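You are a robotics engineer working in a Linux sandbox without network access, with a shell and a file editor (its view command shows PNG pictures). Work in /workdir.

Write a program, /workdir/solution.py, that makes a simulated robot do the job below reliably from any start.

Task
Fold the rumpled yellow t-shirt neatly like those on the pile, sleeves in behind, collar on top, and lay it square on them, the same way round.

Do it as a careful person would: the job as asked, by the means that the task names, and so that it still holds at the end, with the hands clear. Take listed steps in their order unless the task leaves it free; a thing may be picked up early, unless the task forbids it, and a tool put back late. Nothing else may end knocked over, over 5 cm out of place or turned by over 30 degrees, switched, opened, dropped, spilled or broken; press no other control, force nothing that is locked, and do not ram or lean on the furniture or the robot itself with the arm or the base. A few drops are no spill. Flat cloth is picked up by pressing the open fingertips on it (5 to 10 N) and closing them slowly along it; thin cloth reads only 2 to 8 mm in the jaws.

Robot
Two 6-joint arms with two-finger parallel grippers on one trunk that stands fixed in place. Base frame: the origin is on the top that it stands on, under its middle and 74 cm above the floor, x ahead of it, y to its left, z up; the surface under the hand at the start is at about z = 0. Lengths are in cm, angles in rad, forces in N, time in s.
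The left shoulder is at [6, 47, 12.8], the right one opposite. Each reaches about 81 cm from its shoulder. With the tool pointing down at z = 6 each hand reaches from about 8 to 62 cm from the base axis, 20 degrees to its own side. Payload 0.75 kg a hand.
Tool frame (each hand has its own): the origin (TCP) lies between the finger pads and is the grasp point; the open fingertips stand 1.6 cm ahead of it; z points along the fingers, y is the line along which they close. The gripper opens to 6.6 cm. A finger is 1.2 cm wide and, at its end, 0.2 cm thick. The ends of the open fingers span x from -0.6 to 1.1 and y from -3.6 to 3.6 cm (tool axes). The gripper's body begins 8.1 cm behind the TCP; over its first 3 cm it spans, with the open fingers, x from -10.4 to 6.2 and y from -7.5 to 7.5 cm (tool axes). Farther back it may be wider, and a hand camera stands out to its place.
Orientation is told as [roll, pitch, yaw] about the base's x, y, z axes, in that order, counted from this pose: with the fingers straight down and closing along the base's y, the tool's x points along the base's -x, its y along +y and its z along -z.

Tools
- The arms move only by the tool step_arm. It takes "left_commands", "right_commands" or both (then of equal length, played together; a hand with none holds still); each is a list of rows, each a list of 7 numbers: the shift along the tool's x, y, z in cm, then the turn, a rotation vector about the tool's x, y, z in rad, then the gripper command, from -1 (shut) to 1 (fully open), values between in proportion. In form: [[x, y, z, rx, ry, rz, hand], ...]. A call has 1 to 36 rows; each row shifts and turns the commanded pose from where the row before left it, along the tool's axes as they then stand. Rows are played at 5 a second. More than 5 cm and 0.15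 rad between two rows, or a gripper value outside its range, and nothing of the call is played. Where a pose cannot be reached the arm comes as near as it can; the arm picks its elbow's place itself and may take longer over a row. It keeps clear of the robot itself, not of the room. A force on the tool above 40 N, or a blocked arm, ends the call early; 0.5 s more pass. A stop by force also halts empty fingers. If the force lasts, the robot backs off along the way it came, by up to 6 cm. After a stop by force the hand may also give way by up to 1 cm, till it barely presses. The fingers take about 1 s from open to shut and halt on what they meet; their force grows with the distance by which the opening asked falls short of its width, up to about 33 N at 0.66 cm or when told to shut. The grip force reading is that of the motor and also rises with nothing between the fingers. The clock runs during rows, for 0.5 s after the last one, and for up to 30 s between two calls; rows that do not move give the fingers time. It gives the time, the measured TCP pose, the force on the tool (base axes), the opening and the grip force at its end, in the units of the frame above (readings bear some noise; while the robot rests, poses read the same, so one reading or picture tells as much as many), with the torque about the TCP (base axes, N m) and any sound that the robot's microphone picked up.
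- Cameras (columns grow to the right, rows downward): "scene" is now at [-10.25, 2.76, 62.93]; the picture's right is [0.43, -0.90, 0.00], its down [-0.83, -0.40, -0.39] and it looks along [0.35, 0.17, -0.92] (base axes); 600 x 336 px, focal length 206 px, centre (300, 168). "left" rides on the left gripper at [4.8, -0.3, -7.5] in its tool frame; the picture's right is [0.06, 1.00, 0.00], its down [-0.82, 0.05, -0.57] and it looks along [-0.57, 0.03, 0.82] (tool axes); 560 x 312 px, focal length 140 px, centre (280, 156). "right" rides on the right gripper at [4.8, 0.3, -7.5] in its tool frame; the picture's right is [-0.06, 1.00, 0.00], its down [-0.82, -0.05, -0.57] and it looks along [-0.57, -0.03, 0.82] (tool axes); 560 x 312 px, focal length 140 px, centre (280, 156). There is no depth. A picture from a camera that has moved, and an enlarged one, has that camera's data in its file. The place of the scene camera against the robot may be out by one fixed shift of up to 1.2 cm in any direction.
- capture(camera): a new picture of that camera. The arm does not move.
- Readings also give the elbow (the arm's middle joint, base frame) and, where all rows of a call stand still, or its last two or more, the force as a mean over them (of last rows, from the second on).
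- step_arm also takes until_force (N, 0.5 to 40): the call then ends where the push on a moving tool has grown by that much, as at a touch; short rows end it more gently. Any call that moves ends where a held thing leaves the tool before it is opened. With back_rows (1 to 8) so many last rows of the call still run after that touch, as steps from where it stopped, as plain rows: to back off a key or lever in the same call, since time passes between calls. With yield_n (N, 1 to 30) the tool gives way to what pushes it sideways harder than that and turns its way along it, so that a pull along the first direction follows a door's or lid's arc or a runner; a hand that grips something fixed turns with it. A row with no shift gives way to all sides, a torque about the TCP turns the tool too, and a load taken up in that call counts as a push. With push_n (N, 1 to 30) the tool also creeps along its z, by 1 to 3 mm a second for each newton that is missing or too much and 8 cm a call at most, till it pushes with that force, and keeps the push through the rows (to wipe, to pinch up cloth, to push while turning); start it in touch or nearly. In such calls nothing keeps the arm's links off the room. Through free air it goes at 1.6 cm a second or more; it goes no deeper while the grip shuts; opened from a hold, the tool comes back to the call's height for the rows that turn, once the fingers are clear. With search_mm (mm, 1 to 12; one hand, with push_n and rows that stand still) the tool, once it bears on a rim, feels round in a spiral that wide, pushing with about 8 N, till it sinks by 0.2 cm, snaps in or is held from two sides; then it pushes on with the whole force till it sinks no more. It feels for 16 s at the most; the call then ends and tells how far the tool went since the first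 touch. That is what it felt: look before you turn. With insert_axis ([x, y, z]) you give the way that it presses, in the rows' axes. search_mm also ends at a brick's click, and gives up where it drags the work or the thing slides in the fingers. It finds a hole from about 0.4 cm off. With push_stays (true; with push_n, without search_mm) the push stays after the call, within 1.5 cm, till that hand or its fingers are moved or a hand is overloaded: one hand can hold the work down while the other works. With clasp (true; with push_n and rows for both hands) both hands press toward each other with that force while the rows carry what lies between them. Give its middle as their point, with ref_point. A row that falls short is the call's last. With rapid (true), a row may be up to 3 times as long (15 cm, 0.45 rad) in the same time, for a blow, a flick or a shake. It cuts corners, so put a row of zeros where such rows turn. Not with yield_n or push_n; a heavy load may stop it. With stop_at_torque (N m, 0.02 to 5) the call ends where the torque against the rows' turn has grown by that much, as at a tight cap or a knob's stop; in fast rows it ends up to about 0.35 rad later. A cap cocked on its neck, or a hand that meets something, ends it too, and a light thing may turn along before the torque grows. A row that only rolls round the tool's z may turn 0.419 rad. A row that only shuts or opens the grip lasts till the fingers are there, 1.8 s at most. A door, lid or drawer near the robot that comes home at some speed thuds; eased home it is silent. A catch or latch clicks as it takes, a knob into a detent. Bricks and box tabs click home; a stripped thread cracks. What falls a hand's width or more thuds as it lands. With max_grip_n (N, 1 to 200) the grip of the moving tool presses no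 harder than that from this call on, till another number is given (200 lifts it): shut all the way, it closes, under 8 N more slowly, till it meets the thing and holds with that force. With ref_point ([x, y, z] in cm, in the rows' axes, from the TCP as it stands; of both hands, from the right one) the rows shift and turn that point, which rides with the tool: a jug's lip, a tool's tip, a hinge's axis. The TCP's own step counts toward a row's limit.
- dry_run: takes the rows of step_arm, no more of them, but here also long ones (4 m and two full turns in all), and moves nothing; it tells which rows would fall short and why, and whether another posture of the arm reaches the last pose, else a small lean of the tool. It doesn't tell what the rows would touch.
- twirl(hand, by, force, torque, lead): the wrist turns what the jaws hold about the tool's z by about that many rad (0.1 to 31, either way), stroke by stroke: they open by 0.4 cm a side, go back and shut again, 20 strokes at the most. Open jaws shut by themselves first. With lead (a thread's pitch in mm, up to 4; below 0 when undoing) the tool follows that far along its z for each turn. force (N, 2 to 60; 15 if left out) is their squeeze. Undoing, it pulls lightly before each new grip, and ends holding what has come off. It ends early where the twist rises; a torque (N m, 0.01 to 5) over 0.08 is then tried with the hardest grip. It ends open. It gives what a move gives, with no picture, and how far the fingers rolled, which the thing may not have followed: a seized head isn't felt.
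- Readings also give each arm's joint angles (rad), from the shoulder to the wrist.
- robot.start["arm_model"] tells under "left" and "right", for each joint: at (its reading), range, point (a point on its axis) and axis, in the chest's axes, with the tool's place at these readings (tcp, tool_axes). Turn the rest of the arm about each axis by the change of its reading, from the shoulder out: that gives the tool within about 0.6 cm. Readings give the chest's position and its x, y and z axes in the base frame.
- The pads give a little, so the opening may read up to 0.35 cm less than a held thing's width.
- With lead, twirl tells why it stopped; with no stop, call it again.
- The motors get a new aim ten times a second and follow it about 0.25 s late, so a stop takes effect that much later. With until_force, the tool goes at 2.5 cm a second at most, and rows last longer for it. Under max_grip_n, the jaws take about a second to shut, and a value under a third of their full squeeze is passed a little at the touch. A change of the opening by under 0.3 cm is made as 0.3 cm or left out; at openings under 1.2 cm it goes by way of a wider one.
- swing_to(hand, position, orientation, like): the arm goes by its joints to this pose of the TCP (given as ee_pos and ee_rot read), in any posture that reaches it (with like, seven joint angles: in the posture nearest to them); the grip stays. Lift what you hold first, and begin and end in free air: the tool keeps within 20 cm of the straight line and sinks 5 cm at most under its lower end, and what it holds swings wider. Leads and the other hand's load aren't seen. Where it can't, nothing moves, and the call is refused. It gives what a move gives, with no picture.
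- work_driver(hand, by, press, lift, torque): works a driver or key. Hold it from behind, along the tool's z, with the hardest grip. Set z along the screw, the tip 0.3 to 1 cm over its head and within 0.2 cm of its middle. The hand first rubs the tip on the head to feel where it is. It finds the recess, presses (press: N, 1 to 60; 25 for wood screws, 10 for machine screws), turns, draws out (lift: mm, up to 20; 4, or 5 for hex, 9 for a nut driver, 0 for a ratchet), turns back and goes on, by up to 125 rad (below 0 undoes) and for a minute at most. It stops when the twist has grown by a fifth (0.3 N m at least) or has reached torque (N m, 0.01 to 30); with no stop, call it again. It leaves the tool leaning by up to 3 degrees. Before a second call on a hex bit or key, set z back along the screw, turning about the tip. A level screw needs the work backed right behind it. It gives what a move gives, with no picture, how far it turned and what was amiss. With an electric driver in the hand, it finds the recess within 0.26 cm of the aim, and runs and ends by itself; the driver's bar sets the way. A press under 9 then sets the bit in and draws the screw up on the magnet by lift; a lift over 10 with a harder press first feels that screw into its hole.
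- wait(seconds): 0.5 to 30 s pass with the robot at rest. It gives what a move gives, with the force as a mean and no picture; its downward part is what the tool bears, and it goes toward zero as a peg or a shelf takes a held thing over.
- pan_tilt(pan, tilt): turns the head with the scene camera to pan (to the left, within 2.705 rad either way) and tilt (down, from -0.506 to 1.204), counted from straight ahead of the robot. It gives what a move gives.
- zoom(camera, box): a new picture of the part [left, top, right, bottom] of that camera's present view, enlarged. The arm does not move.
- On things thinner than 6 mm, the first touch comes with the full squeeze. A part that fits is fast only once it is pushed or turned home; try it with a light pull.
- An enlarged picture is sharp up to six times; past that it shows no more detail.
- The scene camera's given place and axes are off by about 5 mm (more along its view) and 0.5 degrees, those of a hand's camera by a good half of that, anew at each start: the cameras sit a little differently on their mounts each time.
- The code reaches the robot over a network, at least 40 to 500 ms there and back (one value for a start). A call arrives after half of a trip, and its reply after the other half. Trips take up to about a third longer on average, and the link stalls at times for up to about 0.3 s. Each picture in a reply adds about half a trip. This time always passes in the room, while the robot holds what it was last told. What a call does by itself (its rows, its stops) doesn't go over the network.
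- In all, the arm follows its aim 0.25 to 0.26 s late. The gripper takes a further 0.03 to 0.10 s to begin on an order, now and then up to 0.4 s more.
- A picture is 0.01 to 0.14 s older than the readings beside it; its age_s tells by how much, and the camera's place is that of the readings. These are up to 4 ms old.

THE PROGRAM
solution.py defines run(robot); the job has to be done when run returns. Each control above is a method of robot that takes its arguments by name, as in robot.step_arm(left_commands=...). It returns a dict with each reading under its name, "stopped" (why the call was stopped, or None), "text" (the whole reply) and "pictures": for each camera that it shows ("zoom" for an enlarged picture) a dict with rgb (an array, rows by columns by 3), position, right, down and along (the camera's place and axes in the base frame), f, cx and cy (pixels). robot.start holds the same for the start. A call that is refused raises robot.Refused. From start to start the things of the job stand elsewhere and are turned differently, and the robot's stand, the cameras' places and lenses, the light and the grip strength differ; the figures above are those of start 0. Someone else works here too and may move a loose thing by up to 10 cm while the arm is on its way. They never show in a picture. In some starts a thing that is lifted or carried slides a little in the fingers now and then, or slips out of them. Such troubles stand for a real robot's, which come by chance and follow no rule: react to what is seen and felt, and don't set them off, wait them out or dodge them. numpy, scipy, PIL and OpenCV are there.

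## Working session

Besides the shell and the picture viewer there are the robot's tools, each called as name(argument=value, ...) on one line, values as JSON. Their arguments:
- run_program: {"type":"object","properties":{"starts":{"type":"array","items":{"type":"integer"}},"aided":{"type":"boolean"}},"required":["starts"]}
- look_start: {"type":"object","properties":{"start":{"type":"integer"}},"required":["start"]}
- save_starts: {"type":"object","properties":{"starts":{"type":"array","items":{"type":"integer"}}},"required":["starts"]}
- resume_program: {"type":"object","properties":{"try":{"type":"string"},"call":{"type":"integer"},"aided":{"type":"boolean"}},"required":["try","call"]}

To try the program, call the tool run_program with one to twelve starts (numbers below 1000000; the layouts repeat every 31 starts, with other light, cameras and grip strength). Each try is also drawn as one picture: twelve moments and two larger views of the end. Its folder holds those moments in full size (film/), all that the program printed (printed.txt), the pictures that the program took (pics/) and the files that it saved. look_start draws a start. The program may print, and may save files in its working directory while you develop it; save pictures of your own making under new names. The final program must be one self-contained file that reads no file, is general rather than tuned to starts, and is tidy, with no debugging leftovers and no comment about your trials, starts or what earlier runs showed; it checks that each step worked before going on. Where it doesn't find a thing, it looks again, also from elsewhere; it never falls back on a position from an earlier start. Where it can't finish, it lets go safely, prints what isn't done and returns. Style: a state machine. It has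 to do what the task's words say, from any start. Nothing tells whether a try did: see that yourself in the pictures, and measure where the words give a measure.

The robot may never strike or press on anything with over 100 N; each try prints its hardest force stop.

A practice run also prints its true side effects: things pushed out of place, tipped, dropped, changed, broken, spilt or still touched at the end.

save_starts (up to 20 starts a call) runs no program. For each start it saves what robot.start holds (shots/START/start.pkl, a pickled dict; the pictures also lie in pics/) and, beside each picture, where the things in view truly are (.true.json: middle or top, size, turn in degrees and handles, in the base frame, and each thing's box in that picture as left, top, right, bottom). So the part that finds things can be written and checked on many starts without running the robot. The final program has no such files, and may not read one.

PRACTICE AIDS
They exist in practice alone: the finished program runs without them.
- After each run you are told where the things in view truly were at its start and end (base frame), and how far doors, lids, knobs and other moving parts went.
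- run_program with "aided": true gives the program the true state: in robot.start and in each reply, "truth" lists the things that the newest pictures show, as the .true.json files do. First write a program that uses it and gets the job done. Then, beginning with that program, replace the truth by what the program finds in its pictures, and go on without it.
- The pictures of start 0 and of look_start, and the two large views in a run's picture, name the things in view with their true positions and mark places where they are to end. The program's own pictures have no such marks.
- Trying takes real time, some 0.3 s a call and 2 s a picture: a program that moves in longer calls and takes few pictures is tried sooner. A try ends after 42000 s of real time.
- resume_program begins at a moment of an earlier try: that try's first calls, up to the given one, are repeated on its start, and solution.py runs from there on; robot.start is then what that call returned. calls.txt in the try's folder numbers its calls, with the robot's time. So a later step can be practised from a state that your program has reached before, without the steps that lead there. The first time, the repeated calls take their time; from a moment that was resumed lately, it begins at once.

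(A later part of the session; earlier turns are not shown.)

```bash
cd /workdir; cat src/f_plan.py src/g_hands.py
```

```text
# ---------------------------------------------------------------- planning

TWIST_STEP = math.radians(10)
TWISTS = TWIST_STEP * np.arange(-14, 15)
TILTS = np.radians(np.arange(-30, 51, 5))
LEANS = turn([(0, 0, 0)] + [angle * at_height(direction(azimuth), 0.0) for angle in np.radians(np.arange(12, 100, 12))
                            for azimuth in np.radians(np.arange(0, 360, 20))])


def pose_costs(side, point, axes, pile, partner=None):
    """How awkward poses are: out of reach, or near the post, the pile, the table or the other hand."""
    span, stoop, bend, forearm = arm_posture(side, point + 1.0 * UP, axes)
    roll = np.arctan2((forearm * axes[..., 1]).sum(-1), -(forearm * axes[..., 0]).sum(-1))
    cost = 8 * excess(span - WRIST_REACH + 0.3) + 0.1 * excess(span - 55) + 1000 * excess(stoop - STOOP + 0.02)
    cost += 100 * excess(bend - WRIST_BEND + 0.08)
    sideways = unit(np.cross(UP, forearm))
    droop = (np.cross(sideways, forearm) * axes[..., 2]).sum(-1)
    cost += 30 * excess(0.3 - droop) + 30 * excess(np.abs(roll) - 2.5)
    hull = point + np.swapaxes(axes @ GRIPPER_HULL.T, -1, -2)
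    arm = (point - HAND * axes[..., 2])[..., None, :] - forearm[..., None, :] * np.array([[0], [9], [18]])
    cost += 0.2 * excess(16 - np.linalg.norm(arm[..., 0, :2] - SHOULDER[side][:2], axis=-1))
    gap = np.minimum(post_distance(hull).min(-1), post_distance(arm).min(-1) - 3.5)
    cost += 0.5 * excess(5 - gap) + 15 * excess(2.8 - gap)
    cost += 5 * excess(1 - hull[..., 2].min(-1))
    if pile.distance(point) < 25 and point[2] < 25:
        cost += 5 * excess(2 - np.maximum(pile.distance(hull), hull[..., 2] - Pile.HEIGHT).min(-1))
    if partner is not None:
        middle = (point[:2] + partner[:2]) / 2
        cost += 3 * excess(((hull[..., :2] - middle) @ unit(partner[:2] - middle)).max(-1) + 2.0)
    return cost + (1.0 if point[2] < 10 else 0.3) * (1 + axes[..., 2, 2]) + (point[2] < 10) * 2 * axes[..., 2, 1] ** 2


class Pinch:
    """Where the fingers are to pinch, and the heading of the line along which they close."""

    def __init__(self, point, closing, height=0.3, strictness=4.0):
        self.point, self.closing, self.strictness = at_height(point, height), closing, strictness


class Plan:
    """Poses for one hand or two along legs of points, so that the cloth in the fingers is twisted little.

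    A hand starts with a Pinch or from the pose in which it holds cloth already. A leg gives each
    hand an array of points.
    """

    def __init__(self, pile, starts, legs, twist_cost=1.0):
        self.pile, self.twist_cost, sides = pile, twist_cost, list(starts)
        first = {side: start.point if isinstance(start, Pinch) else start[0] for side, start in starts.items()}
        lines = {side: np.vstack([first[side]] + [leg[side] for leg in legs]) for side in sides}
        ends = np.cumsum([0] + [len(leg[sides[0]]) for leg in legs])
        self.cost, poses = 0.0, {}
        for side in sides:
            cost, axes = self._axes_along(side, starts[side], lines[side], lines.get(OTHER[side]))
            self.cost += cost
            poses[side] = list(zip(lines[side], axes))
        self.starts = {side: poses[side][0] for side in sides}
        self.legs = [{side: poses[side][a + 1:b + 1] for side in sides} for a, b in zip(ends, ends[1:])]

    def _axes_along(self, side, start, points, partners):
        """Chooses first the yaw at each point and then the lean, each time for the whole way at once."""
        pinching = isinstance(start, Pinch)
        if partners is None:
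            partners, turns = [None] * len(points), np.zeros(len(points))
        else:
            turns = np.unwrap([heading(between) for between in partners - points])
        natural = (start.closing - QUARTER if pinching else yaw_of(start[1])) + turns - turns[0]
        bearings = np.unwrap([bearing(side, point) for point in points])
        yaws = list((bearings + wrapped(natural - bearings, TWIST_STEP))[:, None] + TWISTS)
        options = [LEANS @ tool_axes(yaw[:, None], 0.0) for yaw in yaws]
        if pinching:
            options[0] = tool_axes(yaws[0][:, None], TILTS)
            first = start.strictness * wrapped(yaws[0] - natural[0], math.pi) ** 2 + 0.15 * TWISTS ** 2
        else:
            yaws[0] = bearings[:1] + wrapped(natural[0] - bearings[0])
            options[0], first = start[1][None, None], 0.0
        costs = [pose_costs(side, *stop) for stop in zip(points, options, itertools.repeat(self.pile), partners)]
        twists = [after - before[:, None] for before, after in zip(yaws, yaws[1:])]
        total, chosen = cheapest_chain(
            [first + costs[0].min(1)] + [0.35 * (cost.min(1) + 0.05 * TWISTS ** 2) for cost in costs[1:]],
            [3 * self.twist_cost * (twist - shared) ** 2 + 50 * excess(np.abs(twist) - 1)
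             for twist, shared in zip(twists, np.diff(turns))])
        options = [option[index] for option, index in zip(options, chosen)]
        _, leans = cheapest_chain([cost[index] * (1 if k else 4) for k, (cost, index) in enumerate(zip(costs, chosen))],
                                  [6 * (1 - before[..., 2] @ after[..., 2].T) for before, after in zip(options, options[1:])])
        return total, [option[index] for option, index in zip(options, leans)]


class EdgePlan(Plan):
    """Poses for hands that hold folded cloth by its creases, each with one finger under it.

    A tool scoops rolled over its crease, and swivelled a little if its arm needs that. From there it
    rolls on about the crease and pitches by up to droop as the cloth comes to hang, but it keeps the
    crease from toeing in, which would buckle the fold. edge_of tells for each hand whether it holds
    the shirt's right crease (1) or its left one (-1); seats tells how hands sit that hold it already.
    """

    SEATS = [(swivel, turn(swivel * UP) @ turn((0, -math.radians(32), 0)) @ tool_axes(yaw, 0.0))
             for swivel in np.radians([-24, -12, 0, 12, 24]) for yaw in (QUARTER, -QUARTER)]
    ROLL, PITCH, TOE = np.radians(np.mgrid[0:57:14, -75:16:15, -12:25:6].reshape(3, -1))

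    def __init__(self, pile, starts, legs, edge_of, droop=0.0, seats=None):
        self.edge_of, self.droop, self.seats = edge_of, droop, dict(seats or {})
        super().__init__(pile, starts, legs)

    def _axes_along(self, side, start, points, partners):
        edge = self.edge_of[side]
        bends = (turn(np.outer(self.PITCH, (-edge, 0, 0))) @ turn(np.outer(self.TOE, -edge * UP))
                 @ turn(np.outer(self.ROLL, (0, -1, 0))))
        hanging = np.clip((points[:, 2] - points[-1, 2]) / 6, 0, 1)
        strains = [(10 + 20 * (share == 0)) * (self.PITCH + self.droop * share) ** 2 + 3 * (self.ROLL - 0.25) ** 2
                   + (3 - 2 * share) * (15 * (self.TOE + 0.08) ** 2 + 30 * excess(self.TOE)) for share in hanging]
        if partners is None:
            partners, headings = [None] * len(points), [start.closing] * len(points)
            strains = [100 * (self.PITCH ** 2 + self.TOE ** 2 + self.ROLL ** 2)] * len(points)
        else:
            headings = [heading(between) for between in partners - points]
        chains = []
        for swivel, seat in [self.seats[side]] if side in self.seats else self.SEATS:
            options = [turn(angle * UP) @ bends @ seat for angle in headings]
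            options[0] = (turn(headings[0] * UP) @ seat if isinstance(start, Pinch) else start[1])[None]
            costs = [0.35 * pose_costs(side, point, option, self.pile, partner)
                     for point, option, partner in zip(points, options, partners)]
            costs = [3 * costs[0] + 15 * swivel ** 2] + [cost + 0.35 * strain for cost, strain in zip(costs[1:], strains[1:])]
            steps = [3 - before.reshape(-1, 9) @ after.reshape(-1, 9).T for before, after in zip(options, options[1:])]
            total, chosen = cheapest_chain(costs, [3 * step + 20 * excess(step - 1) for step in steps])
            chains.append((total, [option[index] for option, index in zip(options, chosen)], (swivel, seat)))
        total, axes, self.seats[side] = min(chains, key=cost_of)
        return total, axes


def cost_of(option):
    return option[0]


def cheapest_chain(costs, step_costs):
    """One choice from each list of costs, so that they and the steps between them cost least: (cost, choices)."""
    total, came_from = costs[0], []
    for cost, step in zip(costs[1:], step_costs):
        ways = total[:, None] + step
        came_from.append(ways.argmin(0))
        total = ways.min(0) + cost
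    chosen = [total.argmin()]
    for links in reversed(came_from):
        chosen.insert(0, links[chosen[0]])
    return float(total.min()), chosen


def slope_down(length, drag, end_height=1.2):
    """The profile, as (way still to go, height), on which hanging cloth of this length is laid down."""
    share = np.linspace(0, 1, 9)
    return np.stack([(length + drag) * (1 - share), end_height + (length + 2.5 - end_height) * (1 - share ** 1.35)], -1)


def lay_points(spot, way, profile):
    """The points of a hand that follows a profile along a way and ends above spot."""
    return at_height(np.asarray(spot)[:2] - profile[:, :1] * way, profile[:, 1])


def post_gap(side, points, height):
    """How far ahead of the post an arm passes on its way to points at this height; negative if it passes behind."""
    shoulder = SHOULDER[side][:2]
    offset = points[..., :2] - shoulder
    post = POST_FOOT[:2] + np.multiply.outer((height + 8) / POST_TOP[2], (POST_TOP - POST_FOOT)[:2]) - shoulder
    share = np.clip((offset * post).sum(-1) / ((offset * offset).sum(-1) + 1e-6), 0, 1)
    nearest = share[..., None] * offset - post
    return np.linalg.norm(nearest, axis=-1) * np.where((share < 1) & (nearest[..., 0] < 0), -1, 1)


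def detour(side, points):
    """The shifts that take points out of the zone above the shoulder and keep the arm off the post."""
    offset = points[..., :2] - SHOULDER[side][:2]
    shift = unit(offset) * np.maximum(20 - np.linalg.norm(offset, axis=-1, keepdims=True), 0)
    shift[..., 0] += 1.2 * np.maximum(15 - post_gap(side, points, points[..., 2]), 0)
    return at_height(shift, 0.0)


def with_detour(ways, weights):
    """The ways of two hands, shifted alike as far as either of them needs it."""
    left, right = (detour(side, ways[side]) for side in SIDES)
    shift = np.where(np.abs(left) > np.abs(right), left, right) * np.reshape(weights, (-1, 1))
    return {side: way + shift for side, way in ways.items()}


def lift_points(starts, ends, count=6):
    """Ways on which two hands rise early, turn about each other and keep the cloth between them spread."""
    share = np.linspace(0, 1, count + 1)[1:]
    first, last = (pair["left"] - pair["right"] for pair in (starts, ends))
    angles = heading(first) + share ** 1.5 * wrapped(heading(last) - heading(first))
    spans = np.interp(share, (0, 1), (np.linalg.norm(first[:2]), np.linalg.norm(last[:2])))
    start, end = sum(starts.values()) / 2, sum(ends.values()) / 2
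    middles = start + (end - start) * np.stack([share ** 1.5, share ** 1.5, 1 - (1 - share) ** 2], -1)
    ways = {side: middles + at_height(SIGN[side] * spans[:, None] / 2 * direction(angles), 0.0) for side in SIDES}
    return with_detour(ways, np.minimum(3 * (1 - share), 1))


def hang_and_lay(starts, ends, way, profile):
    """Two legs: from the pinches up into a hang, and from there down along a profile to the ends."""
    lay = {side: lay_points(ends[side], way, profile) for side in SIDES}
    raised = {side: at_height(starts[side], max(starts[side][2], 3) + 1) for side in SIDES}
    lift = lift_points(raised, {side: lay[side][0] for side in SIDES})
    return [{side: np.vstack([raised[side], lift[side]]) for side in SIDES}, {side: lay[side][1:] for side in SIDES}]


# ---------------------------------------------------------------- handling cloth

class Hands:
    """Pinches cloth, carries it and lets go of it."""

    TRAVEL_HEIGHT, HOVER_HEIGHT = 13.0, 2.6
    PINCH_FORCE, SPREAD_FORCE, DRIFT = 8.0, 4.0, 0.4
    SCOOP_FORCE, SCOOP_DEPTH, SCOOP_BIAS, ROCK, PACKET = 9.0, 4.3, 0.01, 0.3, 1.0
    LAYER, PACKET_LAYERS = 0.078, 7
    REST = {side: outward(side, (33, 47 * SIGN[side], 24), 0.0) for side in SIDES}

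    def __init__(self, arms):
        self.arms = arms

    def _route(self, side, point, axes):
        """A way to a pose above the things on the table, turning the wrist the way that is free."""
        start, start_axes = self.arms.aim[side]
        start = at_height(start, max(start[2], self.TRAVEL_HEIGHT))
        end = at_height(point, max(point[2] + 2, self.TRAVEL_HEIGHT) if point[2] < self.TRAVEL_HEIGHT else point[2])
        middle = (start + end) / 2
        middle[0] = max(middle[0], min(20.0, 34.0 - abs(middle[1])))
        middle += detour(side, middle)
        twists = [wrapped(yaw_of(each) - bearing(side, place)) for place, each in ((start, start_axes), (end, axes))]
        lean = (lean_of(start_axes) + lean_of(axes)) / 2
        halfway = turn(lean) @ tool_axes(bearing(side, middle) + sum(twists) / 2, 0.0)
        return [(start, start_axes), (middle, halfway), (end, axes), (point, axes)]

    def go(self, poses, openings=None):
        self.arms.move({side: self._route(side, *pose) for side, pose in poses.items()}, openings=openings)

    def park(self):
        """Takes the hands out of the camera's view, keeping most of their twist."""
        poses = {}
        for side in SIDES:
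            (point, axes), rest = self.arms.aim[side], self.REST[side][0]
            if np.linalg.norm(point - rest) > 1:
                twist = np.clip(wrapped(yaw_of(axes) - bearing(side, point)), -1.6, 1.6)
                poses[side] = rest, tool_axes(bearing(side, rest) + twist, 0.0)
        if poses:
            self.go(poses)

    def _short_of(self, poses, width):
        return {side: pose for side, pose in poses.items() if not self.arms.holds_cloth(side) or self.arms.width(side) < width}

    def pinch(self, poses, opening, ridges=1):
        """Pinches so many layers up into a ridge; a hand that gets too few tries again, wider and harder."""
        arms = self.arms
        self.go({side: (point + self.HOVER_HEIGHT * UP, axes) for side, (point, axes) in poses.items()},
                dict.fromkeys(poses, opening))
        for attempt in range(3):
            if attempt:
                self.spread_and_let_go(poses, opening)
                opening = min(opening + 0.8, FULL_OPENING)
                arms.move({side: [(arms.aim[side][0] + 1.5 * UP, None)] for side in poses})
                arms.move({side: [(point + self.HOVER_HEIGHT * UP, axes)] for side, (point, axes) in poses.items()},
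                          2.0, dict.fromkeys(poses, opening))
            self._touch({side: point for side, (point, _) in poses.items()})
            self._press(poses, self.PINCH_FORCE + 2 * attempt + 0.4 * ridges)
            arms.work_fingers(dict.fromkeys(poses, 0.0), 3 + round(opening / 2))
            arms.flush()
            poses = self._short_of(poses, (1.8 * ridges - 1.15) * self.LAYER)
            if not poses:
                return
        raise Setback("the fingers did not catch the cloth")

    @staticmethod
    def _fingers(axes):
        """For a tool that is rolled over a crease: the way from its lower finger to the upper one, and into the cloth."""
        upwards = np.sign(axes[2, 1]) * axes[:, 1]
        return upwards, unit(at_height(upwards + axes[:, 2], 0.0))

    def scoop(self, side, point, axes):
        """Pins folded cloth at a point with the inner finger, while the outer one sweeps its edge up against it.

        The hand first rocks from one finger to the other to feel at which roll both bear. It rolls on
        as they close, so that the outer one stays on the table, and ends with the given axes. Tells
        whether it holds all the layers.
        """
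        arms = self.arms
        upwards = self._fingers(axes)[0]
        away, last_roll = unit(np.cross(upwards, axes[:, 2])), math.atan2(upwards[2], -axes[2, 2])

        def posed(gap, roll):
            rolled = turn((last_roll - min(roll, last_roll)) * away) @ axes
            return point - gap / 2 * self._fingers(rolled)[0], rolled

        start, rolled = posed(FULL_OPENING, self.ROCK)
        self.go({side: (start + (self.HOVER_HEIGHT + 2.5) * UP, rolled)}, {side: FULL_OPENING})
        arms.move({side: [(start + (self.HOVER_HEIGHT + 1) * UP, None)]})
        self._touch({side: start + 1.7 * UP})
        heights, aims = [], []
        for roll in (self.ROCK, 0.0):
            arms.queue({side: [(arms.aim[side][0], posed(FULL_OPENING, roll)[1])]})
            self._press([side], self.SCOOP_FORCE)
            arms.flush()
            heights.append(arms.place(side)[2])
            aims.append(arms.aim[side][0])
        level = np.clip(self.ROCK / 2 + (heights[1] - heights[0]) / FULL_OPENING + self.SCOOP_BIAS, 0.05, self.ROCK)
        offset = aims[0] - (self.ROCK - level) * FULL_OPENING / 2 * UP - posed(FULL_OPENING, level)[0]
        for gap in np.linspace(FULL_OPENING, self.PACKET, 9):
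            place, rolled = posed(gap, level + math.asin(self.PACKET / gap) - math.asin(self.PACKET / FULL_OPENING))
            arms.queue({side: [(place + offset, rolled)]}, openings={side: gap})
        for _ in range(2):
            arms.work_fingers({side: 0.0}, 2)
        arms.flush()
        return arms.holds_cloth(side) and arms.width(side) > self.PACKET_LAYERS * self.LAYER

    def slide_out(self, sides):
        """Opens the upper fingers and draws the lower ones out from under the creases."""
        ways = {side: self._fingers(self.arms.aim[side][1]) for side in sides}
        self.arms.work_fingers(dict.fromkeys(sides, 1.6), 2, {side: 0.5 * upwards for side, (upwards, _) in ways.items()})
        self.arms.pause(sides, 1)
        self.arms.work_fingers(dict.fromkeys(sides, 4.0), 4,
                               {side: 1.4 * upwards - 4.5 * inwards + 1.2 * UP for side, (upwards, inwards) in ways.items()})
        self._lift_off(sides)

    def _touch(self, points):
        """Lowers the hovering fingertips onto the cloth, allowing for their lag and their drift from the shoulder."""
        arms = self.arms
        points = {side: point - at_height(self.DRIFT * direction(bearing(side, point)), 0.0) for side, point in points.items()}
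        if max(np.linalg.norm(arms.lag(side)[:2]) for side in points) > 1.0:
            arms.move({side: [(at_height(point - arms.lag(side), arms.aim[side][0][2] - 0.7), None)]
                       for side, point in points.items()})
        arms.move({side: [(point - arms.lag(side) + rise * UP, None) for rise in (0.9, -0.1 - 5 * give(side, point))]
                   for side, point in points.items()}, 1.5)

    def _press(self, sides, force):
        """Feels its way down till the fingertips bear on something, and queues the rest of the push."""
        arms = self.arms
        for attempt in range(4):
            arms.queue({side: [(arms.aim[side][0] - UP * np.clip(
                (force - arms.push(side)) * give(side, arms.aim[side][0]), -0.3, 1.0), None)] for side in sides})
            if attempt == 3 or all(arms.push(side) > 0.35 * force for side in sides):
                return arms.pause(sides, 1)
            arms.flush()

    def carry(self, leg, speed, rest=0):
        """Takes the held cloth along a leg of a plan, lets it come to rest and makes sure that it is still held."""
        self.arms.queue(leg, speed)
        self.arms.pause(leg, rest)
        self.arms.flush()
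        if not all(self.arms.holds_cloth(side) for side in leg):
            raise Setback("the cloth slipped out of the fingers")

    def lay(self, leg, speed, exact=1):
        """Carries along a leg, making up for the joints' lag on so many of its last points."""
        count = len(leg["left"])
        if count > exact:
            self.carry({side: poses[:-exact] for side, poses in leg.items()}, speed)
        for first in range(count - exact, count, 2):
            lags = {side: np.clip(self.arms.lag(side), -2.5, 2.5) for side in leg}
            self.carry({side: [(point - lags[side], axes) for point, axes in poses[first:first + 2]]
                        for side, poses in leg.items()}, speed if first + 2 < count else min(speed, 2.0))

    def settle(self, points):
        """Corrects what the hands' last move has left over."""
        errors = {side: np.clip(self.arms.place(side) - point, -1.5, 1.5) for side, point in points.items()}
        if max(map(np.linalg.norm, errors.values())) > 0.5:
            self.arms.queue({side: [(self.arms.aim[side][0] - error, None)] for side, error in errors.items()}, 1.0)

    def let_go(self, sides, opening=3.5, sweep=(0.0, 0.0)):
        """Opens and lifts the fingers, which first sweep the pinched ridge flat if asked."""
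        self.arms.work_fingers(dict.fromkeys(sides, opening), 2)
        self.arms.pause(sides, 2)
        self._lift_off(sides, sweep)

    def _lift_off(self, sides, sweep=(0.0, 0.0)):
        arms = self.arms
        swept = {side: arms.aim[side][0] + at_height(sweep, 0.0) for side in sides}
        arms.queue({side: [(point, None), (point + 3 * UP - 2 * arms.aim[side][1][:, 2], None)]
                    for side, point in swept.items()}, 2.0)
        arms.flush()

    def withdraw(self, side):
        """Opens a hand wherever it has got to and takes it to its rest by the joints."""
        arms = self.arms
        arms.work_fingers({side: 3.5}, 2)
        arms.pause([side], 2)
        with contextlib.suppress(Setback):
            arms.move({side: [(at_height(arms.aim[side][0], max(arms.aim[side][0][2], self.TRAVEL_HEIGHT)), None)]})
        arms.resync()
        arms.swing(side, *self.REST[side])

    def set_down(self, height):
        """Queues the lowering of both hands till their fingertips bear lightly on something at this height."""
        arms = self.arms
        arms.queue({side: [(arms.aim[side][0] - (arms.place(side)[2] - height + self.SPREAD_FORCE * give(
            side, arms.aim[side][0])) * UP, None)] for side in SIDES}, 1.0)

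    def spread_and_let_go(self, sides, opening, shift=(0.0, 0.0)):
        """Opens fingers whose tips bear on the cloth, which draws the pinched ridge out again, and lifts them."""
        self.arms.work_fingers(dict.fromkeys(sides, opening), 3 + round(opening / 2), dict.fromkeys(sides, at_height(shift, 0.0)))
        self.arms.pause(sides, 1)
        self._lift_off(sides)
```

```bash
cd /workdir; cat src/h_survey.py
```

```text
# ---------------------------------------------------------------- where to work

def reach_cost(side, points, height=0.0):
    """How awkward it is for a hand to work above these points of the table."""
    distance = np.linalg.norm(points - SHOULDER[side][:2], axis=-1)
    stretch = np.hypot(distance, max(height - 13, 0)) - 0.5 * min(height, 14)
    return (0.01 * excess(stretch - 56) + 0.5 * excess(stretch - 69) + 0.2 * excess(22 - distance)
            + 0.5 * excess(12 - post_gap(side, points, height)))


def pair_cost(points, height=0.0):
    """How awkward it is for both hands to work above their points at once."""
    cost = 30 * excess(-0.1 - unit(points["left"] - points["right"])[..., 1])
    for side in SIDES:
        arm, other = (points[each] - SHOULDER[side][:2] for each in (side, OTHER[side]))
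        share = np.clip((other * arm).sum(-1) / ((arm * arm).sum(-1) + 1e-6), 0, 1)
        cost += reach_cost(side, points[side], height)
        cost += 0.1 * excess(13 - np.linalg.norm(other - share[..., None] * arm, axis=-1))
    return cost


def snug_cost(points):
    """How awkward it is for hands that work close together to lean away from each other."""
    return sum(20 * excess(0.2 - (unit(points[side] - points[OTHER[side]])
                                  * unit(SHOULDER[side][:2] - points[side])).sum(-1)) for side in SIDES)


def both_ways(first, second):
    """The two ways to share two things out between the hands."""
    return [{"left": first, "right": second}, {"left": second, "right": first}]


class Floor:
    """How ill each point of the table suits cloth that only lies there, and cloth that has to be seen and pinched."""

    def __init__(self, eyes):
        points, edge = TABLE_GRID.points(), eyes.table.top.field
        self.things = things = np.minimum(eyes.table.things.field, eyes.pile.distance(points))
        hidden = eyes.behind_pile(eyes.PILE_MARGIN).field
        self.blocked = excess(1.5 - things) + 0.03 * excess(5 - things)
        self.loose = 0.15 * np.minimum(self.blocked, 16) + 0.08 * np.clip(edge + 2, 0, 12) + 0.1 * np.clip(2 - hidden, 0, 4)
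        post = np.min([post_distance(at_height(points, height)) for height in (8, 18, 28)], 0)
        self.snags = 0.06 * np.minimum(excess(3 - things), 25) + 0.12 * excess(5 - post)
        self.firm = excess(2.5 - np.minimum(things, hidden)) + excess(edge + 2.5) + 0.05 * excess(edge + 6)
        self.middles = points[(self.firm < 0.5) & (np.abs(points[..., 1]) < 44) & (points[..., 0] > 0) & (points % 2 == 0).all(-1)]
        room = np.minimum(things, -edge) - 0.3 * np.linalg.norm(points - (25, 0), axis=-1)
        self.middle = points.reshape(-1, 2)[room.argmax()]


def sampled(field, points):
    cells = np.clip(np.round(TABLE_GRID.cells(points)).astype(int), 0, np.array(TABLE_GRID.shape) - 1)
    return field[cells[..., 0], cells[..., 1]]


class Places:
    """Frames on the table, each with a cost, and the further costs of working in them."""

    def __init__(self, floor, origins, angles, costs):
        self.floor, self.origins, self.angles, self.costs = floor, origins, angles, costs
        self.v = direction(angles)
        self.u = self.v[:, ::-1] * (1, -1)

    @classmethod
    def free_for(cls, floor, body, sleeves):
        """The frames in which a shirt lies fairly free, given the points of its body and of its sleeves, which may ride up on things."""
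        origins, angles, costs = [], [], []
        for angle in np.radians(np.arange(-180, 180, 7.5)):
            turned = Frame((0, 0), angle).world(np.vstack([body, sleeves]))
            origins.append(floor.middles - turned.mean(0))
            angles.append(np.full(len(floor.middles), angle))
            points = origins[-1][:, None] + turned
            costs.append(sampled(floor.loose, points).sum(1) + sampled(floor.blocked, points[:, :len(body)]).max(1)
                         + 0.01 * np.linalg.norm(floor.middles - (20, 0), axis=1))
        costs = np.concatenate(costs)
        kept = costs < costs.min() + 30
        return cls(floor, np.vstack(origins)[kept], np.concatenate(angles)[kept], costs[kept])

    def world(self, local):
        return self.origins + local[0] * self.u + local[1] * self.v

    def pair(self, spots, shift=(0, 0), height=0.0):
        """The cost in each frame of having the hands above these spots."""
        return pair_cost({side: self.world(np.add(spot, shift)) for side, spot in spots.items()}, height)

    def firm(self, *spots):
        """The cost in each frame of needing these spots on the table and in plain view."""
        return sum(sampled(self.floor.firm, self.world(spot)) for spot in spots)

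    def lay(self, spots, way, profile):
        """The cost in each frame of laying cloth down along a way, with the hands ending on these spots."""
        back, between = -profile[0, 0] * np.array(way), spots["left"] - spots["right"]
        curtain = spots["right"] + np.outer(np.linspace(-0.08, 1.08, 8), between)
        snags = sum(sampled(self.floor.snags, self.world(spot + share * back)) for spot in curtain for share in (0.6, 0.8, 1))
        return self.pair(spots) + self.pair(spots, back, profile[0, 1]) + snags

    def room_to_scoop(self, spot):
        """The cost in each frame of the things in the way of a hand that scoops up the crease at this spot."""
        beside = [sampled(self.floor.things, self.world(spot + (np.sign(spot[0]) * u, v))) for u in (1, 4.5, 8) for v in (-2, 2)]
        return excess(0.8 - np.min(beside, 0)) + self.firm(spot)

    def best(self, costs):
        total = self.costs + costs
        return float(total.min()), Frame(self.origins[total.argmin()], self.angles[total.argmin()])


def lattice(us, vs):
    return np.array([(u, v) for u in us for v in vs], float)


# The shirt's parts and pinches in its own frame, and the ways of the hands as (way still to go, height).
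BODY = lattice(np.linspace(-HALF_WIDTH, HALF_WIDTH, 9), np.linspace(-LENGTH, -2, 11))
SLEEVES = np.array([(way * u, v) for way in (1, -1) for u, v in ((19, -7), (24, -10), (18, -12), (21.5, -14), (19, -18))])
DIAGONAL = Frame((-4.75, -26.75), -2.25)
TOP_PINCH, HEM_PINCH = -3.3, 2.0 - LENGTH
SHOULDER_SPOT, CORNER_SPOT = (12.3, -4.0), (13.4, HEM_PINCH)
SHEET_SLOPE = slope_down(40, 6)
DIAGONAL_SLOPE = slope_down(30, 6, 1.5)
TRAIL_SLOPE = slope_down(51, 4, 6)
FIRST_FOLD_SLOPE = np.array([(41, 35.5), (35, 32), (29, 25.5), (23, 18.5), (16, 13), (10, 8.2), (5, 4.5), (0, 1.0)])
SECOND_FOLD_RISE = np.array([(1.8, 3.4), (4.4, 6.3), (7.5, 9.4), (11, 12.5), (14.3, 14.8), (17.5, 15.7)])
SECOND_FOLD_SLOPE = np.array([(13.5, 11.7), (9.2, 8.1), (4.6, 4.4), (0, 1.0)])
HALF_LEVEL, GRIP_FROM_FOLD, HALF_FOLD_TRAVEL = -22.1, 5.4, 23.0
HALF_FOLD_RISE = np.array([(25, 4), (29, 8.5), (35, 12.5)])
HALF_FOLD_SLOPE = np.array([(24, 13), (15, 13), (9.5, 12.5), (5.5, 9), (2.5, 5.3), (0, 1.5)])
PACKET_SLOPE = np.array([(-15, 20), (-15, 16), (-12.3, 12.2), (-9.3, 8.8), (-6, 5.7), (-2.8, 3.3), (0, 1.5)])


def fold_spots(way, top_hand):
    """The ends of a side's crease, shared out between the hands."""
    return {top_hand: np.array([way * CREASE, TOP_PINCH]), OTHER[top_hand]: np.array([way * HEM_CREASE, HEM_PINCH])}


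def across(spot, right_hand):
    """A spot on the shirt's right and its mirror image, shared out between the hands."""
    return {right_hand: np.array(spot), OTHER[right_hand]: np.array(spot) * (-1, 1)}


class Survey:
    """The best places on this table for each step, as (cost, frame), with an eye to the steps that follow."""

    def __init__(self, eyes):
        self.pile, self.floor = eyes.pile, Floor(eyes)
        self.edge_of = {side: -int(SIGN[side]) if self.pile.frame.v[0] > 0 else int(SIGN[side]) for side in SIDES}
        self.strips = {key: place for way in (1, -1) for key, place in self._strips(way).items()}

    def _strips(self, way):
        """Where to lay the shirt as its first side is folded, by that side and the hand at the collar."""
        body = BODY.copy()
        body[:, 0] = way * np.minimum(way * body[:, 0], CREASE)
        places = Places.free_for(self.floor, np.unique(body, axis=0), SLEEVES[way * SLEEVES[:, 0] < 0])
        later = np.minimum(*(places.pair(spots) + places.pair(spots, (way * 19, 0), 15)
                             for spots in (fold_spots(-way, side) for side in SIDES)))
        later += places.firm(*lattice((-CREASE, CREASE), (TOP_PINCH, -22, HEM_PINCH)), (0, 0), (0, -LENGTH))
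        middle = {side: np.array([(CREASE - 2) * self.edge_of[side], HALF_LEVEL]) for side in SIDES}
        later += places.pair(middle) + places.pair(middle, (0, HALF_FOLD_RISE[-1, 0] - HALF_FOLD_TRAVEL), HALF_FOLD_RISE[-1, 1])
        later += places.pair(middle, (0, -HALF_FOLD_TRAVEL))
        later += snug_cost({side: places.world(spot + (0, -8)) for side, spot in middle.items()})
        later += 0.5 * places.firm(*lattice((-CREASE, 0, CREASE), [HALF_LEVEL - HALF_FOLD_TRAVEL - 1]))
        later += sum(0.3 * excess(13 - np.linalg.norm(places.world(spot - (0, HALF_FOLD_TRAVEL)), axis=1)) for spot in middle.values())
        cramped = [places.room_to_scoop(spot) for spot in lattice((-CREASE, CREASE), [HALF_LEVEL + GRIP_FROM_FOLD - HALF_FOLD_TRAVEL])]
        later += np.minimum(0.4 * np.maximum(*cramped), 4) + 0.5 * np.minimum(*cramped)
        later += 0.3 * wrapped(places.angles - self.pile.frame.angle) ** 2
        return {(way, side): places.best(later + places.lay(fold_spots(way, side), (way, 0), FIRST_FOLD_SLOPE))
                for side in SIDES}

    def shifted(self, frame, shifts):
        return Places(self.floor, frame.world(shifts), np.full(len(shifts), frame.angle), 0.0)

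    def packet(self, frame, creases, shifts):
        """How ill the hands could scoop up a folded shirt at these spots of its creases, after each of some shifts."""
        places = self.shifted(frame, shifts)
        return (sum(map(places.room_to_scoop, creases.values())) + places.pair(creases)
                + snug_cost({side: places.world(spot) for side, spot in creases.items()})
                + 0.15 * places.firm(*lattice((-CREASE, 0, CREASE), (0, HALF_LEVEL))))

    def _flat(self):
        """The places for the whole shirt, and the cost in each of going on to fold it."""
        places = Places.free_for(self.floor, BODY, SLEEVES)
        later = np.min([cost + places.pair(fold_spots(way, side))
                        + places.firm(*fold_spots(way, side).values(), (way * 14, -LENGTH), (way * 14, -30))
                        for (way, side), (cost, _) in self.strips.items()], 0)
        return places, later + places.firm((-8, 0), (8, 0))

    @functools.cache
    def sheet(self, spot, right_hand):
        """Where to lay the whole shirt, held by its shoulders or by the corners of its hem."""
        places, later = self._flat
        way = (0, 1 if spot == SHOULDER_SPOT else -1)
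        return places.best(later + places.lay(across(spot, right_hand), way, SHEET_SLOPE))

    @functools.cache
    def diagonal(self, first, way):
        """Where to lay the shirt out between a cuff, in the first hand and on this side, and the far corner of its hem."""
        def placed(points):
            local = DIAGONAL.local(points)
            return np.stack([way * local[..., 0], -np.abs(local[..., 1])], -1)

        places = Places.free_for(self.floor, placed(BODY[DIAGONAL.local(BODY)[:, 1] < 1]), placed(SLEEVES))
        later = np.minimum(*(places.pair({side: placed(spot) for side, spot in across(SHOULDER_SPOT, hand).items()})
                             + self.sheet(SHOULDER_SPOT, hand)[0] for hand in SIDES))
        later += places.firm(*placed(lattice((-12, 0, 12), [-2])))
        if way < 0:
            later += 10 + min(self.sheet(CORNER_SPOT, hand)[0] for hand in SIDES) - min(self.strips.values(), key=cost_of)[0]
        return places.best(later + places.lay(across((way * 24, 0), first), (0, 1), DIAGONAL_SLOPE))

    @functools.cache
    def trail(self, side):
        """Where one hand draws the hanging shirt out, so that the other hand reaches its far end."""
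        places = Places.free_for(self.floor, lattice((-6, 0, 6), np.arange(-48, -5, 4)), lattice([0], (-4, 0)))
        costs = sum(places.pair({side: (0, 0), OTHER[side]: (0, v)}) + places.firm((0, v)) for v in (-48, -38))
        costs += reach_cost(side, places.world((0, -TRAIL_SLOPE[0, 0])), TRAIL_SLOPE[0, 1])
        costs += min(self.diagonal(side, way)[0] for way in (1, -1))
        return places.best(costs + 4 * (1 - np.cos(places.angles - SIGN[side] * math.pi / 4)))
```

```bash
cd /workdir; sed -n 1,290p src/i_job.py
```

```text
# ---------------------------------------------------------------- the job

class State(enum.Enum):
    CALIBRATE = "calibrate"
    ASSESS = "assess"
    SHAKE_OUT = "shake_out"
    LAY_BY_SHOULDERS = "lay_by_shoulders"
    LAY_BY_HEM = "lay_by_hem"
    FOLD_FIRST_SIDE = "fold_first_side"
    FOLD_SECOND_SIDE = "fold_second_side"
    FOLD_IN_HALF = "fold_in_half"
    SHIFT_PACKET = "shift_packet"
    LAY_ON_PILE = "lay_on_pile"
    CHECK_PILE = "check_pile"
    TAKE_OFF_PILE = "take_off_pile"
    RECOVER = "recover"
    DONE = "done"
    GIVE_UP = "give_up"


class Job:
    """The state machine: each state is a method that returns the next one."""

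    TIME_LIMIT, LAST_RESTART, MOST_SETBACKS, MOST_REFOLDS, WORST_PLAN = 900.0, 560.0, 12, 3, 80.0
    HEAD_POSES = ((Eyes.PAN, Eyes.TILT), (0.6, 1.15), (-0.6, 1.15), (0.0, 0.85))
    THICKNESS = {State.FOLD_SECOND_SIDE: 0.8, State.FOLD_IN_HALF: 1.4}
    SHAKING = (State.SHAKE_OUT, State.TAKE_OFF_PILE)
    FOLDING = (State.FOLD_SECOND_SIDE, State.FOLD_IN_HALF, State.SHIFT_PACKET, State.LAY_ON_PILE)
    FOLD_OPENING, STRETCH, SLACK = 3.2, 1.1, 0.2
    FIRST_MARGINS, SECOND_MARGINS, HEM_RISE = (-0.1, -0.4), (0.2, -0.2), 0.72
    RELEASE, SWEEP = 1.5, 3.0
    HALF_OPENING, HALF_INSET, HALF_SURPLUS = 3.6, 2.0, 0.9
    SPREAD, DROOP, LANDINGS = 0.8, 0.65, ((0.0, 1.0, 0.0), (4.0, 0.8, 0.0), (10.0, 0.8, 1.0), (20.0, 0.65, 1.3))
    TOP_HEIGHT, TOP_PRINT = Pile.HEIGHT + 2.6, np.array([0.0, -3.0])

    def __init__(self, robot):
        self.robot = robot
        self.arms = Arms(robot)
        self.hands = Hands(self.arms)
        self.eyes = Eyes(robot)
        self.survey = self.sight = None
        self.collar = self.hem = self.trunk = self.laid_in = None
        self.folded, self.sides_to_fold = (), ()
        self.last_move = None
        self.shakes = self.lays = self.refolds = self.scoops = self.setbacks = 0

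    def run(self, state=State.CALIBRATE):
        while state not in (State.DONE, State.GIVE_UP):
            try:
                state = getattr(self, state.value)()
            except (Setback, self.robot.Refused) as setback:
                print(f"{state.value}: {setback}")
                state = self._after(setback, state)
        getattr(self, state.value)()

    def _after(self, setback, state):
        """A shirt that lies out of the hands' reach is laid elsewhere; after other setbacks they are freed first."""
        self.setbacks += 1
        if self.setbacks > self.MOST_SETBACKS:
            return State.GIVE_UP
        if not isinstance(setback, OutOfReach) or state in self.SHAKING or any(map(self.arms.holds_cloth, SIDES)):
            return State.RECOVER
        self.sides_to_fold = (1, -1)
        return State.FOLD_FIRST_SIDE if state in self.FOLDING[:2] else State.SHAKE_OUT

    # ---- looking

    def calibrate(self):
        """Finds how the scene camera sits by looking at the shut fingertips."""
        eyes, sightings = self.eyes, []
        eyes.turn_head()
        self.hands.go(Hands.REST, dict.fromkeys(SIDES, 0.0))
        backdrop = eyes.capture()
        for x, y, tilt in ((18, 28, 0.6), (45, 25, 0.1)):
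            self.hands.go({side: outward(side, (x, y * SIGN[side], 11), tilt) for side in SIDES})
            for side in SIDES:
                tip, axes = self.arms.pose(side)
                picture = eyes.enlarge(tip, 7)
                pixel = fingertip_pixel(View(picture), backdrop, tip, axes)
                if pixel is not None:
                    sightings.append((picture, tip, pixel))
        if len(sightings) > 1:
            eyes.correction = camera_correction(sightings)[0]
        eyes.calibrated = True
        return State.ASSESS

    def look(self, height):
        """Finds the pile, the table and the shirt, turning the head elsewhere for what does not show."""
        eyes = self.eyes
        self.hands.park()
        self.sight = None
        for index, head in enumerate(self.HEAD_POSES):
            if index:
                eyes.turn_head(*head)
            eyes.capture()
            eyes.find_pile()
            if eyes.pile is not None:
                if self.survey is None or eyes.pile.shift_from(self.survey.pile) > 2:
                    eyes.table = Table(eyes.overview)
                    self.survey = Survey(eyes)
                self.sight = eyes.find_shirt(height)
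            if self.sight is not None:
                break
        if index:
            eyes.turn_head()
            eyes.capture()
        if eyes.pile is None:
            raise Setback("the pile is nowhere to be seen")

    def assess(self):
        """Looks at how the shirt lies and chooses the next move."""
        self.look(self.THICKNESS.get(self.last_move, CLOTH_HEIGHT))
        if self.sight is None:
            raise Setback("the shirt is nowhere to be seen")
        state = None
        if self.folded:
            state = self._judge_packet() if self.last_move is State.FOLD_IN_HALF else None
            state = state or self._judge_folds()
        if state is None:
            self.folded = ()
            state = self._judge_spread()
        return State.GIVE_UP if self.arms.reading["time"] > self.TIME_LIMIT and state not in self.FOLDING else state

    def _late(self):
        """Whether there is no time left to begin afresh."""
        return self.arms.reading["time"] > self.LAST_RESTART

    def _judge_spread(self):
        sight, silhouette, former = self.sight, self.sight.silhouette, self.collar
        hems = likely_hems(silhouette)
        self.collar = sight.collar_above_print(10) or sight.neck_opposite(hems)
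        if self.collar is not None:
            self.trunk = trunk = sight.trunk(self.collar)
            self.sides_to_fold = [way for way, side in trunk.sides.items() if side.seen]
            faults = [(LENGTH - trunk.length) / 2.4, (2 * HALF_WIDTH - trunk.width(-31)) / 4.2,
                      abs(trunk.frame.local(sight.print_middle)[0]) / 2.0, sight.wrinkles(trunk) / 25]
            faults += [edge.roughness / 0.8 for edge in (trunk.hem, *trunk.sides.values())]
            if trunk.hem.seen and self.sides_to_fold and max(faults) < 1 + 0.4 * max(self.lays - 2, 0):
                return State.FOLD_FIRST_SIDE
        elif silhouette.area > 750:
            self.collar = self._find_collar(former)
        if self.collar is not None and silhouette.distance(self.collar.world(lattice((-12.5, 12.5), [-4]))).max() > 2.5:
            self.collar = None
        if self.last_move in (State.LAY_BY_SHOULDERS, State.LAY_BY_HEM):
            expected = self.laid_in.world((0, -LENGTH))
            hems = [(doubt - 5 * (np.linalg.norm(frame.origin - expected) < 9), frame, width) for doubt, frame, width in hems]
        self.hem = min(hems, key=lambda hem: hem[0], default=None)
        hem_shows = self.hem is not None and self.hem[0] < 3.5
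        if self.lays >= 5 or not (hem_shows or self.collar is not None):
            return State.SHAKE_OUT
        by_hem = self.collar is None or (self.last_move is State.LAY_BY_SHOULDERS and self.lays >= 2 and hem_shows)
        return State.LAY_BY_HEM if by_hem else State.LAY_BY_SHOULDERS

    def _find_collar(self, former):
        """The collar of a shirt whose print does not show; a poorer likeness will do where the last move should have left it."""
        expected = [] if former is None else [former.origin]
        if self.last_move is State.SHAKE_OUT:
            expected += [self.laid_in.world(DIAGONAL.local((0, 0)) * (way, 1)) for way in (1, -1)]
        for error, collar in self.sight.collars():
            if error < (0.42 if any(np.linalg.norm(collar.origin - spot) < 8 for spot in expected) else 0.26):
                return collar
        return None

    def _judge_folds(self):
        """The next move for a shirt that has been folded, or None if it has to be spread out again."""
        neck = self.sight.neck(self.laid_in.angle)
        if neck is None:
            return None
        self.trunk = trunk = self.sight.trunk(neck, self.folded)
        open_sides = [way for way in (1, -1) if way not in self.folded]
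        if trunk.length < 39 or trunk.hem.roughness > 1.5 or self.refolds >= self.MOST_REFOLDS:
            return None
        rolled = any(trunk.sides[way].roughness > 0.9 or abs(trunk.sides[way].slope) > 0.16 for way in open_sides)
        if rolled and self.refolds:
            return None
        if rolled or self.sight.wrinkles(trunk) > 45 + 15 * self.refolds:
            self.refolds, self.sides_to_fold = self.refolds + 1, self.folded
            return State.FOLD_FIRST_SIDE
        faults = {way: max(abs(trunk.reach(way, -5) - CREASE) / 2.1, abs(trunk.reach(way, -40) - HEM_CREASE) / 3.0,
                           trunk.sides[way].bulge / 1.3) for way in self.folded}
        worst = max(faults.values())
        if not open_sides:
            worst = max(worst, abs(trunk.width(-5) - 2 * CREASE) / 1.9, (trunk.width(-40) - 2 * CREASE) / 2.2,
                        abs(trunk.reach(1, -5) - trunk.reach(-1, -5)) / 3.8)
        if worst < 1 + 0.2 * self.refolds:
            return State.FOLD_SECOND_SIDE if open_sides else State.FOLD_IN_HALF
        self.refolds += 1
        self.sides_to_fold = open_sides or [min(faults, key=faults.get)]
        return State.FOLD_FIRST_SIDE

    def _judge_packet(self):
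        """The next move if the shirt lies folded in half and fit for the pile, else None."""
        neck = self.sight.neck(self.laid_in.angle)
        if neck is None:
            return None
        self.trunk = trunk = self.sight.trunk(neck, self.folded)
        faults = [abs(trunk.top + trunk.length - 2 * Pile.HALF_SIZE[1]) / 2.6, abs(trunk.hem.slope) / 0.15]
        faults += [abs(trunk.width(v) - 2 * Pile.HALF_SIZE[0]) / 2.4 for v in (-4, -18)]
        faults += [side.bulge / 1.4 for side in trunk.sides.values()]
        if max(faults) > (2 if self._late() else 1) or self.scoops >= 4:
            return None
        stay, = self.survey.packet(trunk.frame, self._inside_creases(GRIP_FROM_FOLD - trunk.length, 0), np.zeros((1, 2)))
        cramped = min(map(cost_of, self._shifts().values())) < stay
        return State.SHIFT_PACKET if cramped and self.scoops < 3 else State.LAY_ON_PILE

    # ---- spreading the shirt out

    def _cheapest(self, options, kind=Plan):
        """The plan, and what goes with it, of the least awkward option: a cost, the arguments of a plan and more."""
        total, best = math.inf, None
        for cost, arguments, *more in sorted(options, key=cost_of):
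            if cost < total:
                plan = kind(self.eyes.pile, *arguments)
                if cost + plan.cost < total and plan.cost < self.WORST_PLAN:
                    total, best = cost + plan.cost, (plan, *more)
        if best is None:
            raise OutOfReach("the hands cannot work there")
        return best

    def shake_out(self):
        """Spreads the shirt out anew, beginning with a corner that stands out."""
        silhouette = self.sight.silhouette
        radii = np.linalg.norm(silhouette.outline - silhouette.centre, axis=1)
        tips = sorted(tips_of(silhouette), key=lambda tip: -np.roll(radii, 20 - tip[0])[:41].mean())
        if not tips:
            raise Setback("no corner of the shirt shows")
        index, inwards, _ = tips[max(self.shakes - 1, 0) % min(3, len(tips))]
        return self._shake_from([Pinch(silhouette.outline[index] + 2.3 * inwards, heading(inwards) + QUARTER, 0.4, 0.7)])

    def take_off_pile(self):
        """Spreads a shirt that lies badly on the pile out anew, beginning with a shoulder if its print tells where."""
        frame, middle = self.eyes.pile.frame, self.sight.print_middle
        spots = [(0, 0)] if middle is None else [np.clip(frame.local(middle) + (way * 6, 10), -8, 8) for way in (1, -1)]
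        return self._shake_from([Pinch(frame.world(spot), frame.angle, Pile.HEIGHT + 1.0, 0.2) for spot in spots])

    def _shake_from(self, corners):
        """Hangs the shirt from one of these corners, takes its lowest corner too and lays it out between the two."""
        self.shakes, self.lays, self.refolds, self.collar, self.folded = self.shakes + 1, 0, 0, None, ()
        first, trail = self._draw_trail(corners)
        self.eyes.capture()
        sight = self.eyes.find_shirt()
        if sight is None:
            raise Setback("the trailing shirt does not show")
        cloth = sight.silhouette.grid.points()[sight.silhouette.mask]
        tip = cloth[trail.local(cloth)[:, 1].argmin()]
        inwards = unit(cloth[np.linalg.norm(cloth - tip, axis=1) < 4].mean(0) - tip)
        pinch = Pinch(tip + 2.0 * inwards, heading(inwards) + QUARTER, strictness=1)
        span = min(np.linalg.norm(self.arms.place(first) - pinch.point) + 4, 51)
        second, options = OTHER[first], []
        for way in (1, -1):
            spots = across((way * span / 2, 0), first)
            cost, frame = self.survey.diagonal(first, way)
            legs = hang_and_lay({first: self.arms.aim[first][0], second: pinch.point},
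                                {side: frame.world(spot) for side, spot in spots.items()}, frame.v, DIAGONAL_SLOPE)
            options.append((cost, ({first: self.arms.aim[first], second: pinch}, legs, 0.3), frame))
        plan, self.laid_in = self._cheapest(options)
        self.hands.pinch({second: plan.starts[second]}, 3.2)
        self.hands.carry(plan.legs[0], 4.0, rest=3)
        self.hands.carry(plan.legs[1], 3.5)
        self.hands.let_go(SIDES)
        return State.ASSESS

    def _draw_trail(self, corners):
        """Lifts the shirt by one of these corners and draws it over the table; tells the hand and where."""
        options = []
        for side, pinch in itertools.product(SIDES, corners):
            cost, frame = self.survey.trail(side)
            lay = lay_points(frame.origin, frame.v, TRAIL_SLOPE)
            lift = np.array([pinch.point + 14 * UP, at_height((3 * pinch.point + lay[0]) / 4, 38 + pinch.point[2]), lay[0]])
            plan = {side: pinch}, [{side: lift}, {side: lay[1:]}], 0.1
            options.append((cost + 4 * (SIGN[side] * self.eyes.pile.frame.origin[1] > 0), plan, side, frame))
        plan, side, frame = self._cheapest(options)
        self.hands.pinch(plan.starts, 4.0)
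        self.last_move = State.SHAKE_OUT
        self.hands.carry(plan.legs[0], 4.5, rest=3)
        self.hands.carry(plan.legs[1], 4.0)
        return side, frame

    def lay_by_shoulders(self):
        """Hangs the shirt from its shoulders and lays it down face up; a shaken-out one may cover its own print."""
        face_up = self.last_move is State.SHAKE_OUT or self.sight.area_of(self.sight.print, self.collar, (0, -14), (8, 9)) > 2
        pinches = []
        for way in (1, -1):
            seam, inwards = np.array([way * 12.5, -2.8]), unit([-way * 0.45, -1])
            edge = self.collar.local(self.sight.silhouette.nearest_edge(self.collar.world(seam)))
            edge = seam if self.sight.silhouette.distance(self.collar.world(seam)) < -2 else edge
            pinches.append(Pinch(self.collar.world(edge + 1.8 * inwards),
                                 self.collar.angle - QUARTER + heading(inwards), strictness=2))
```

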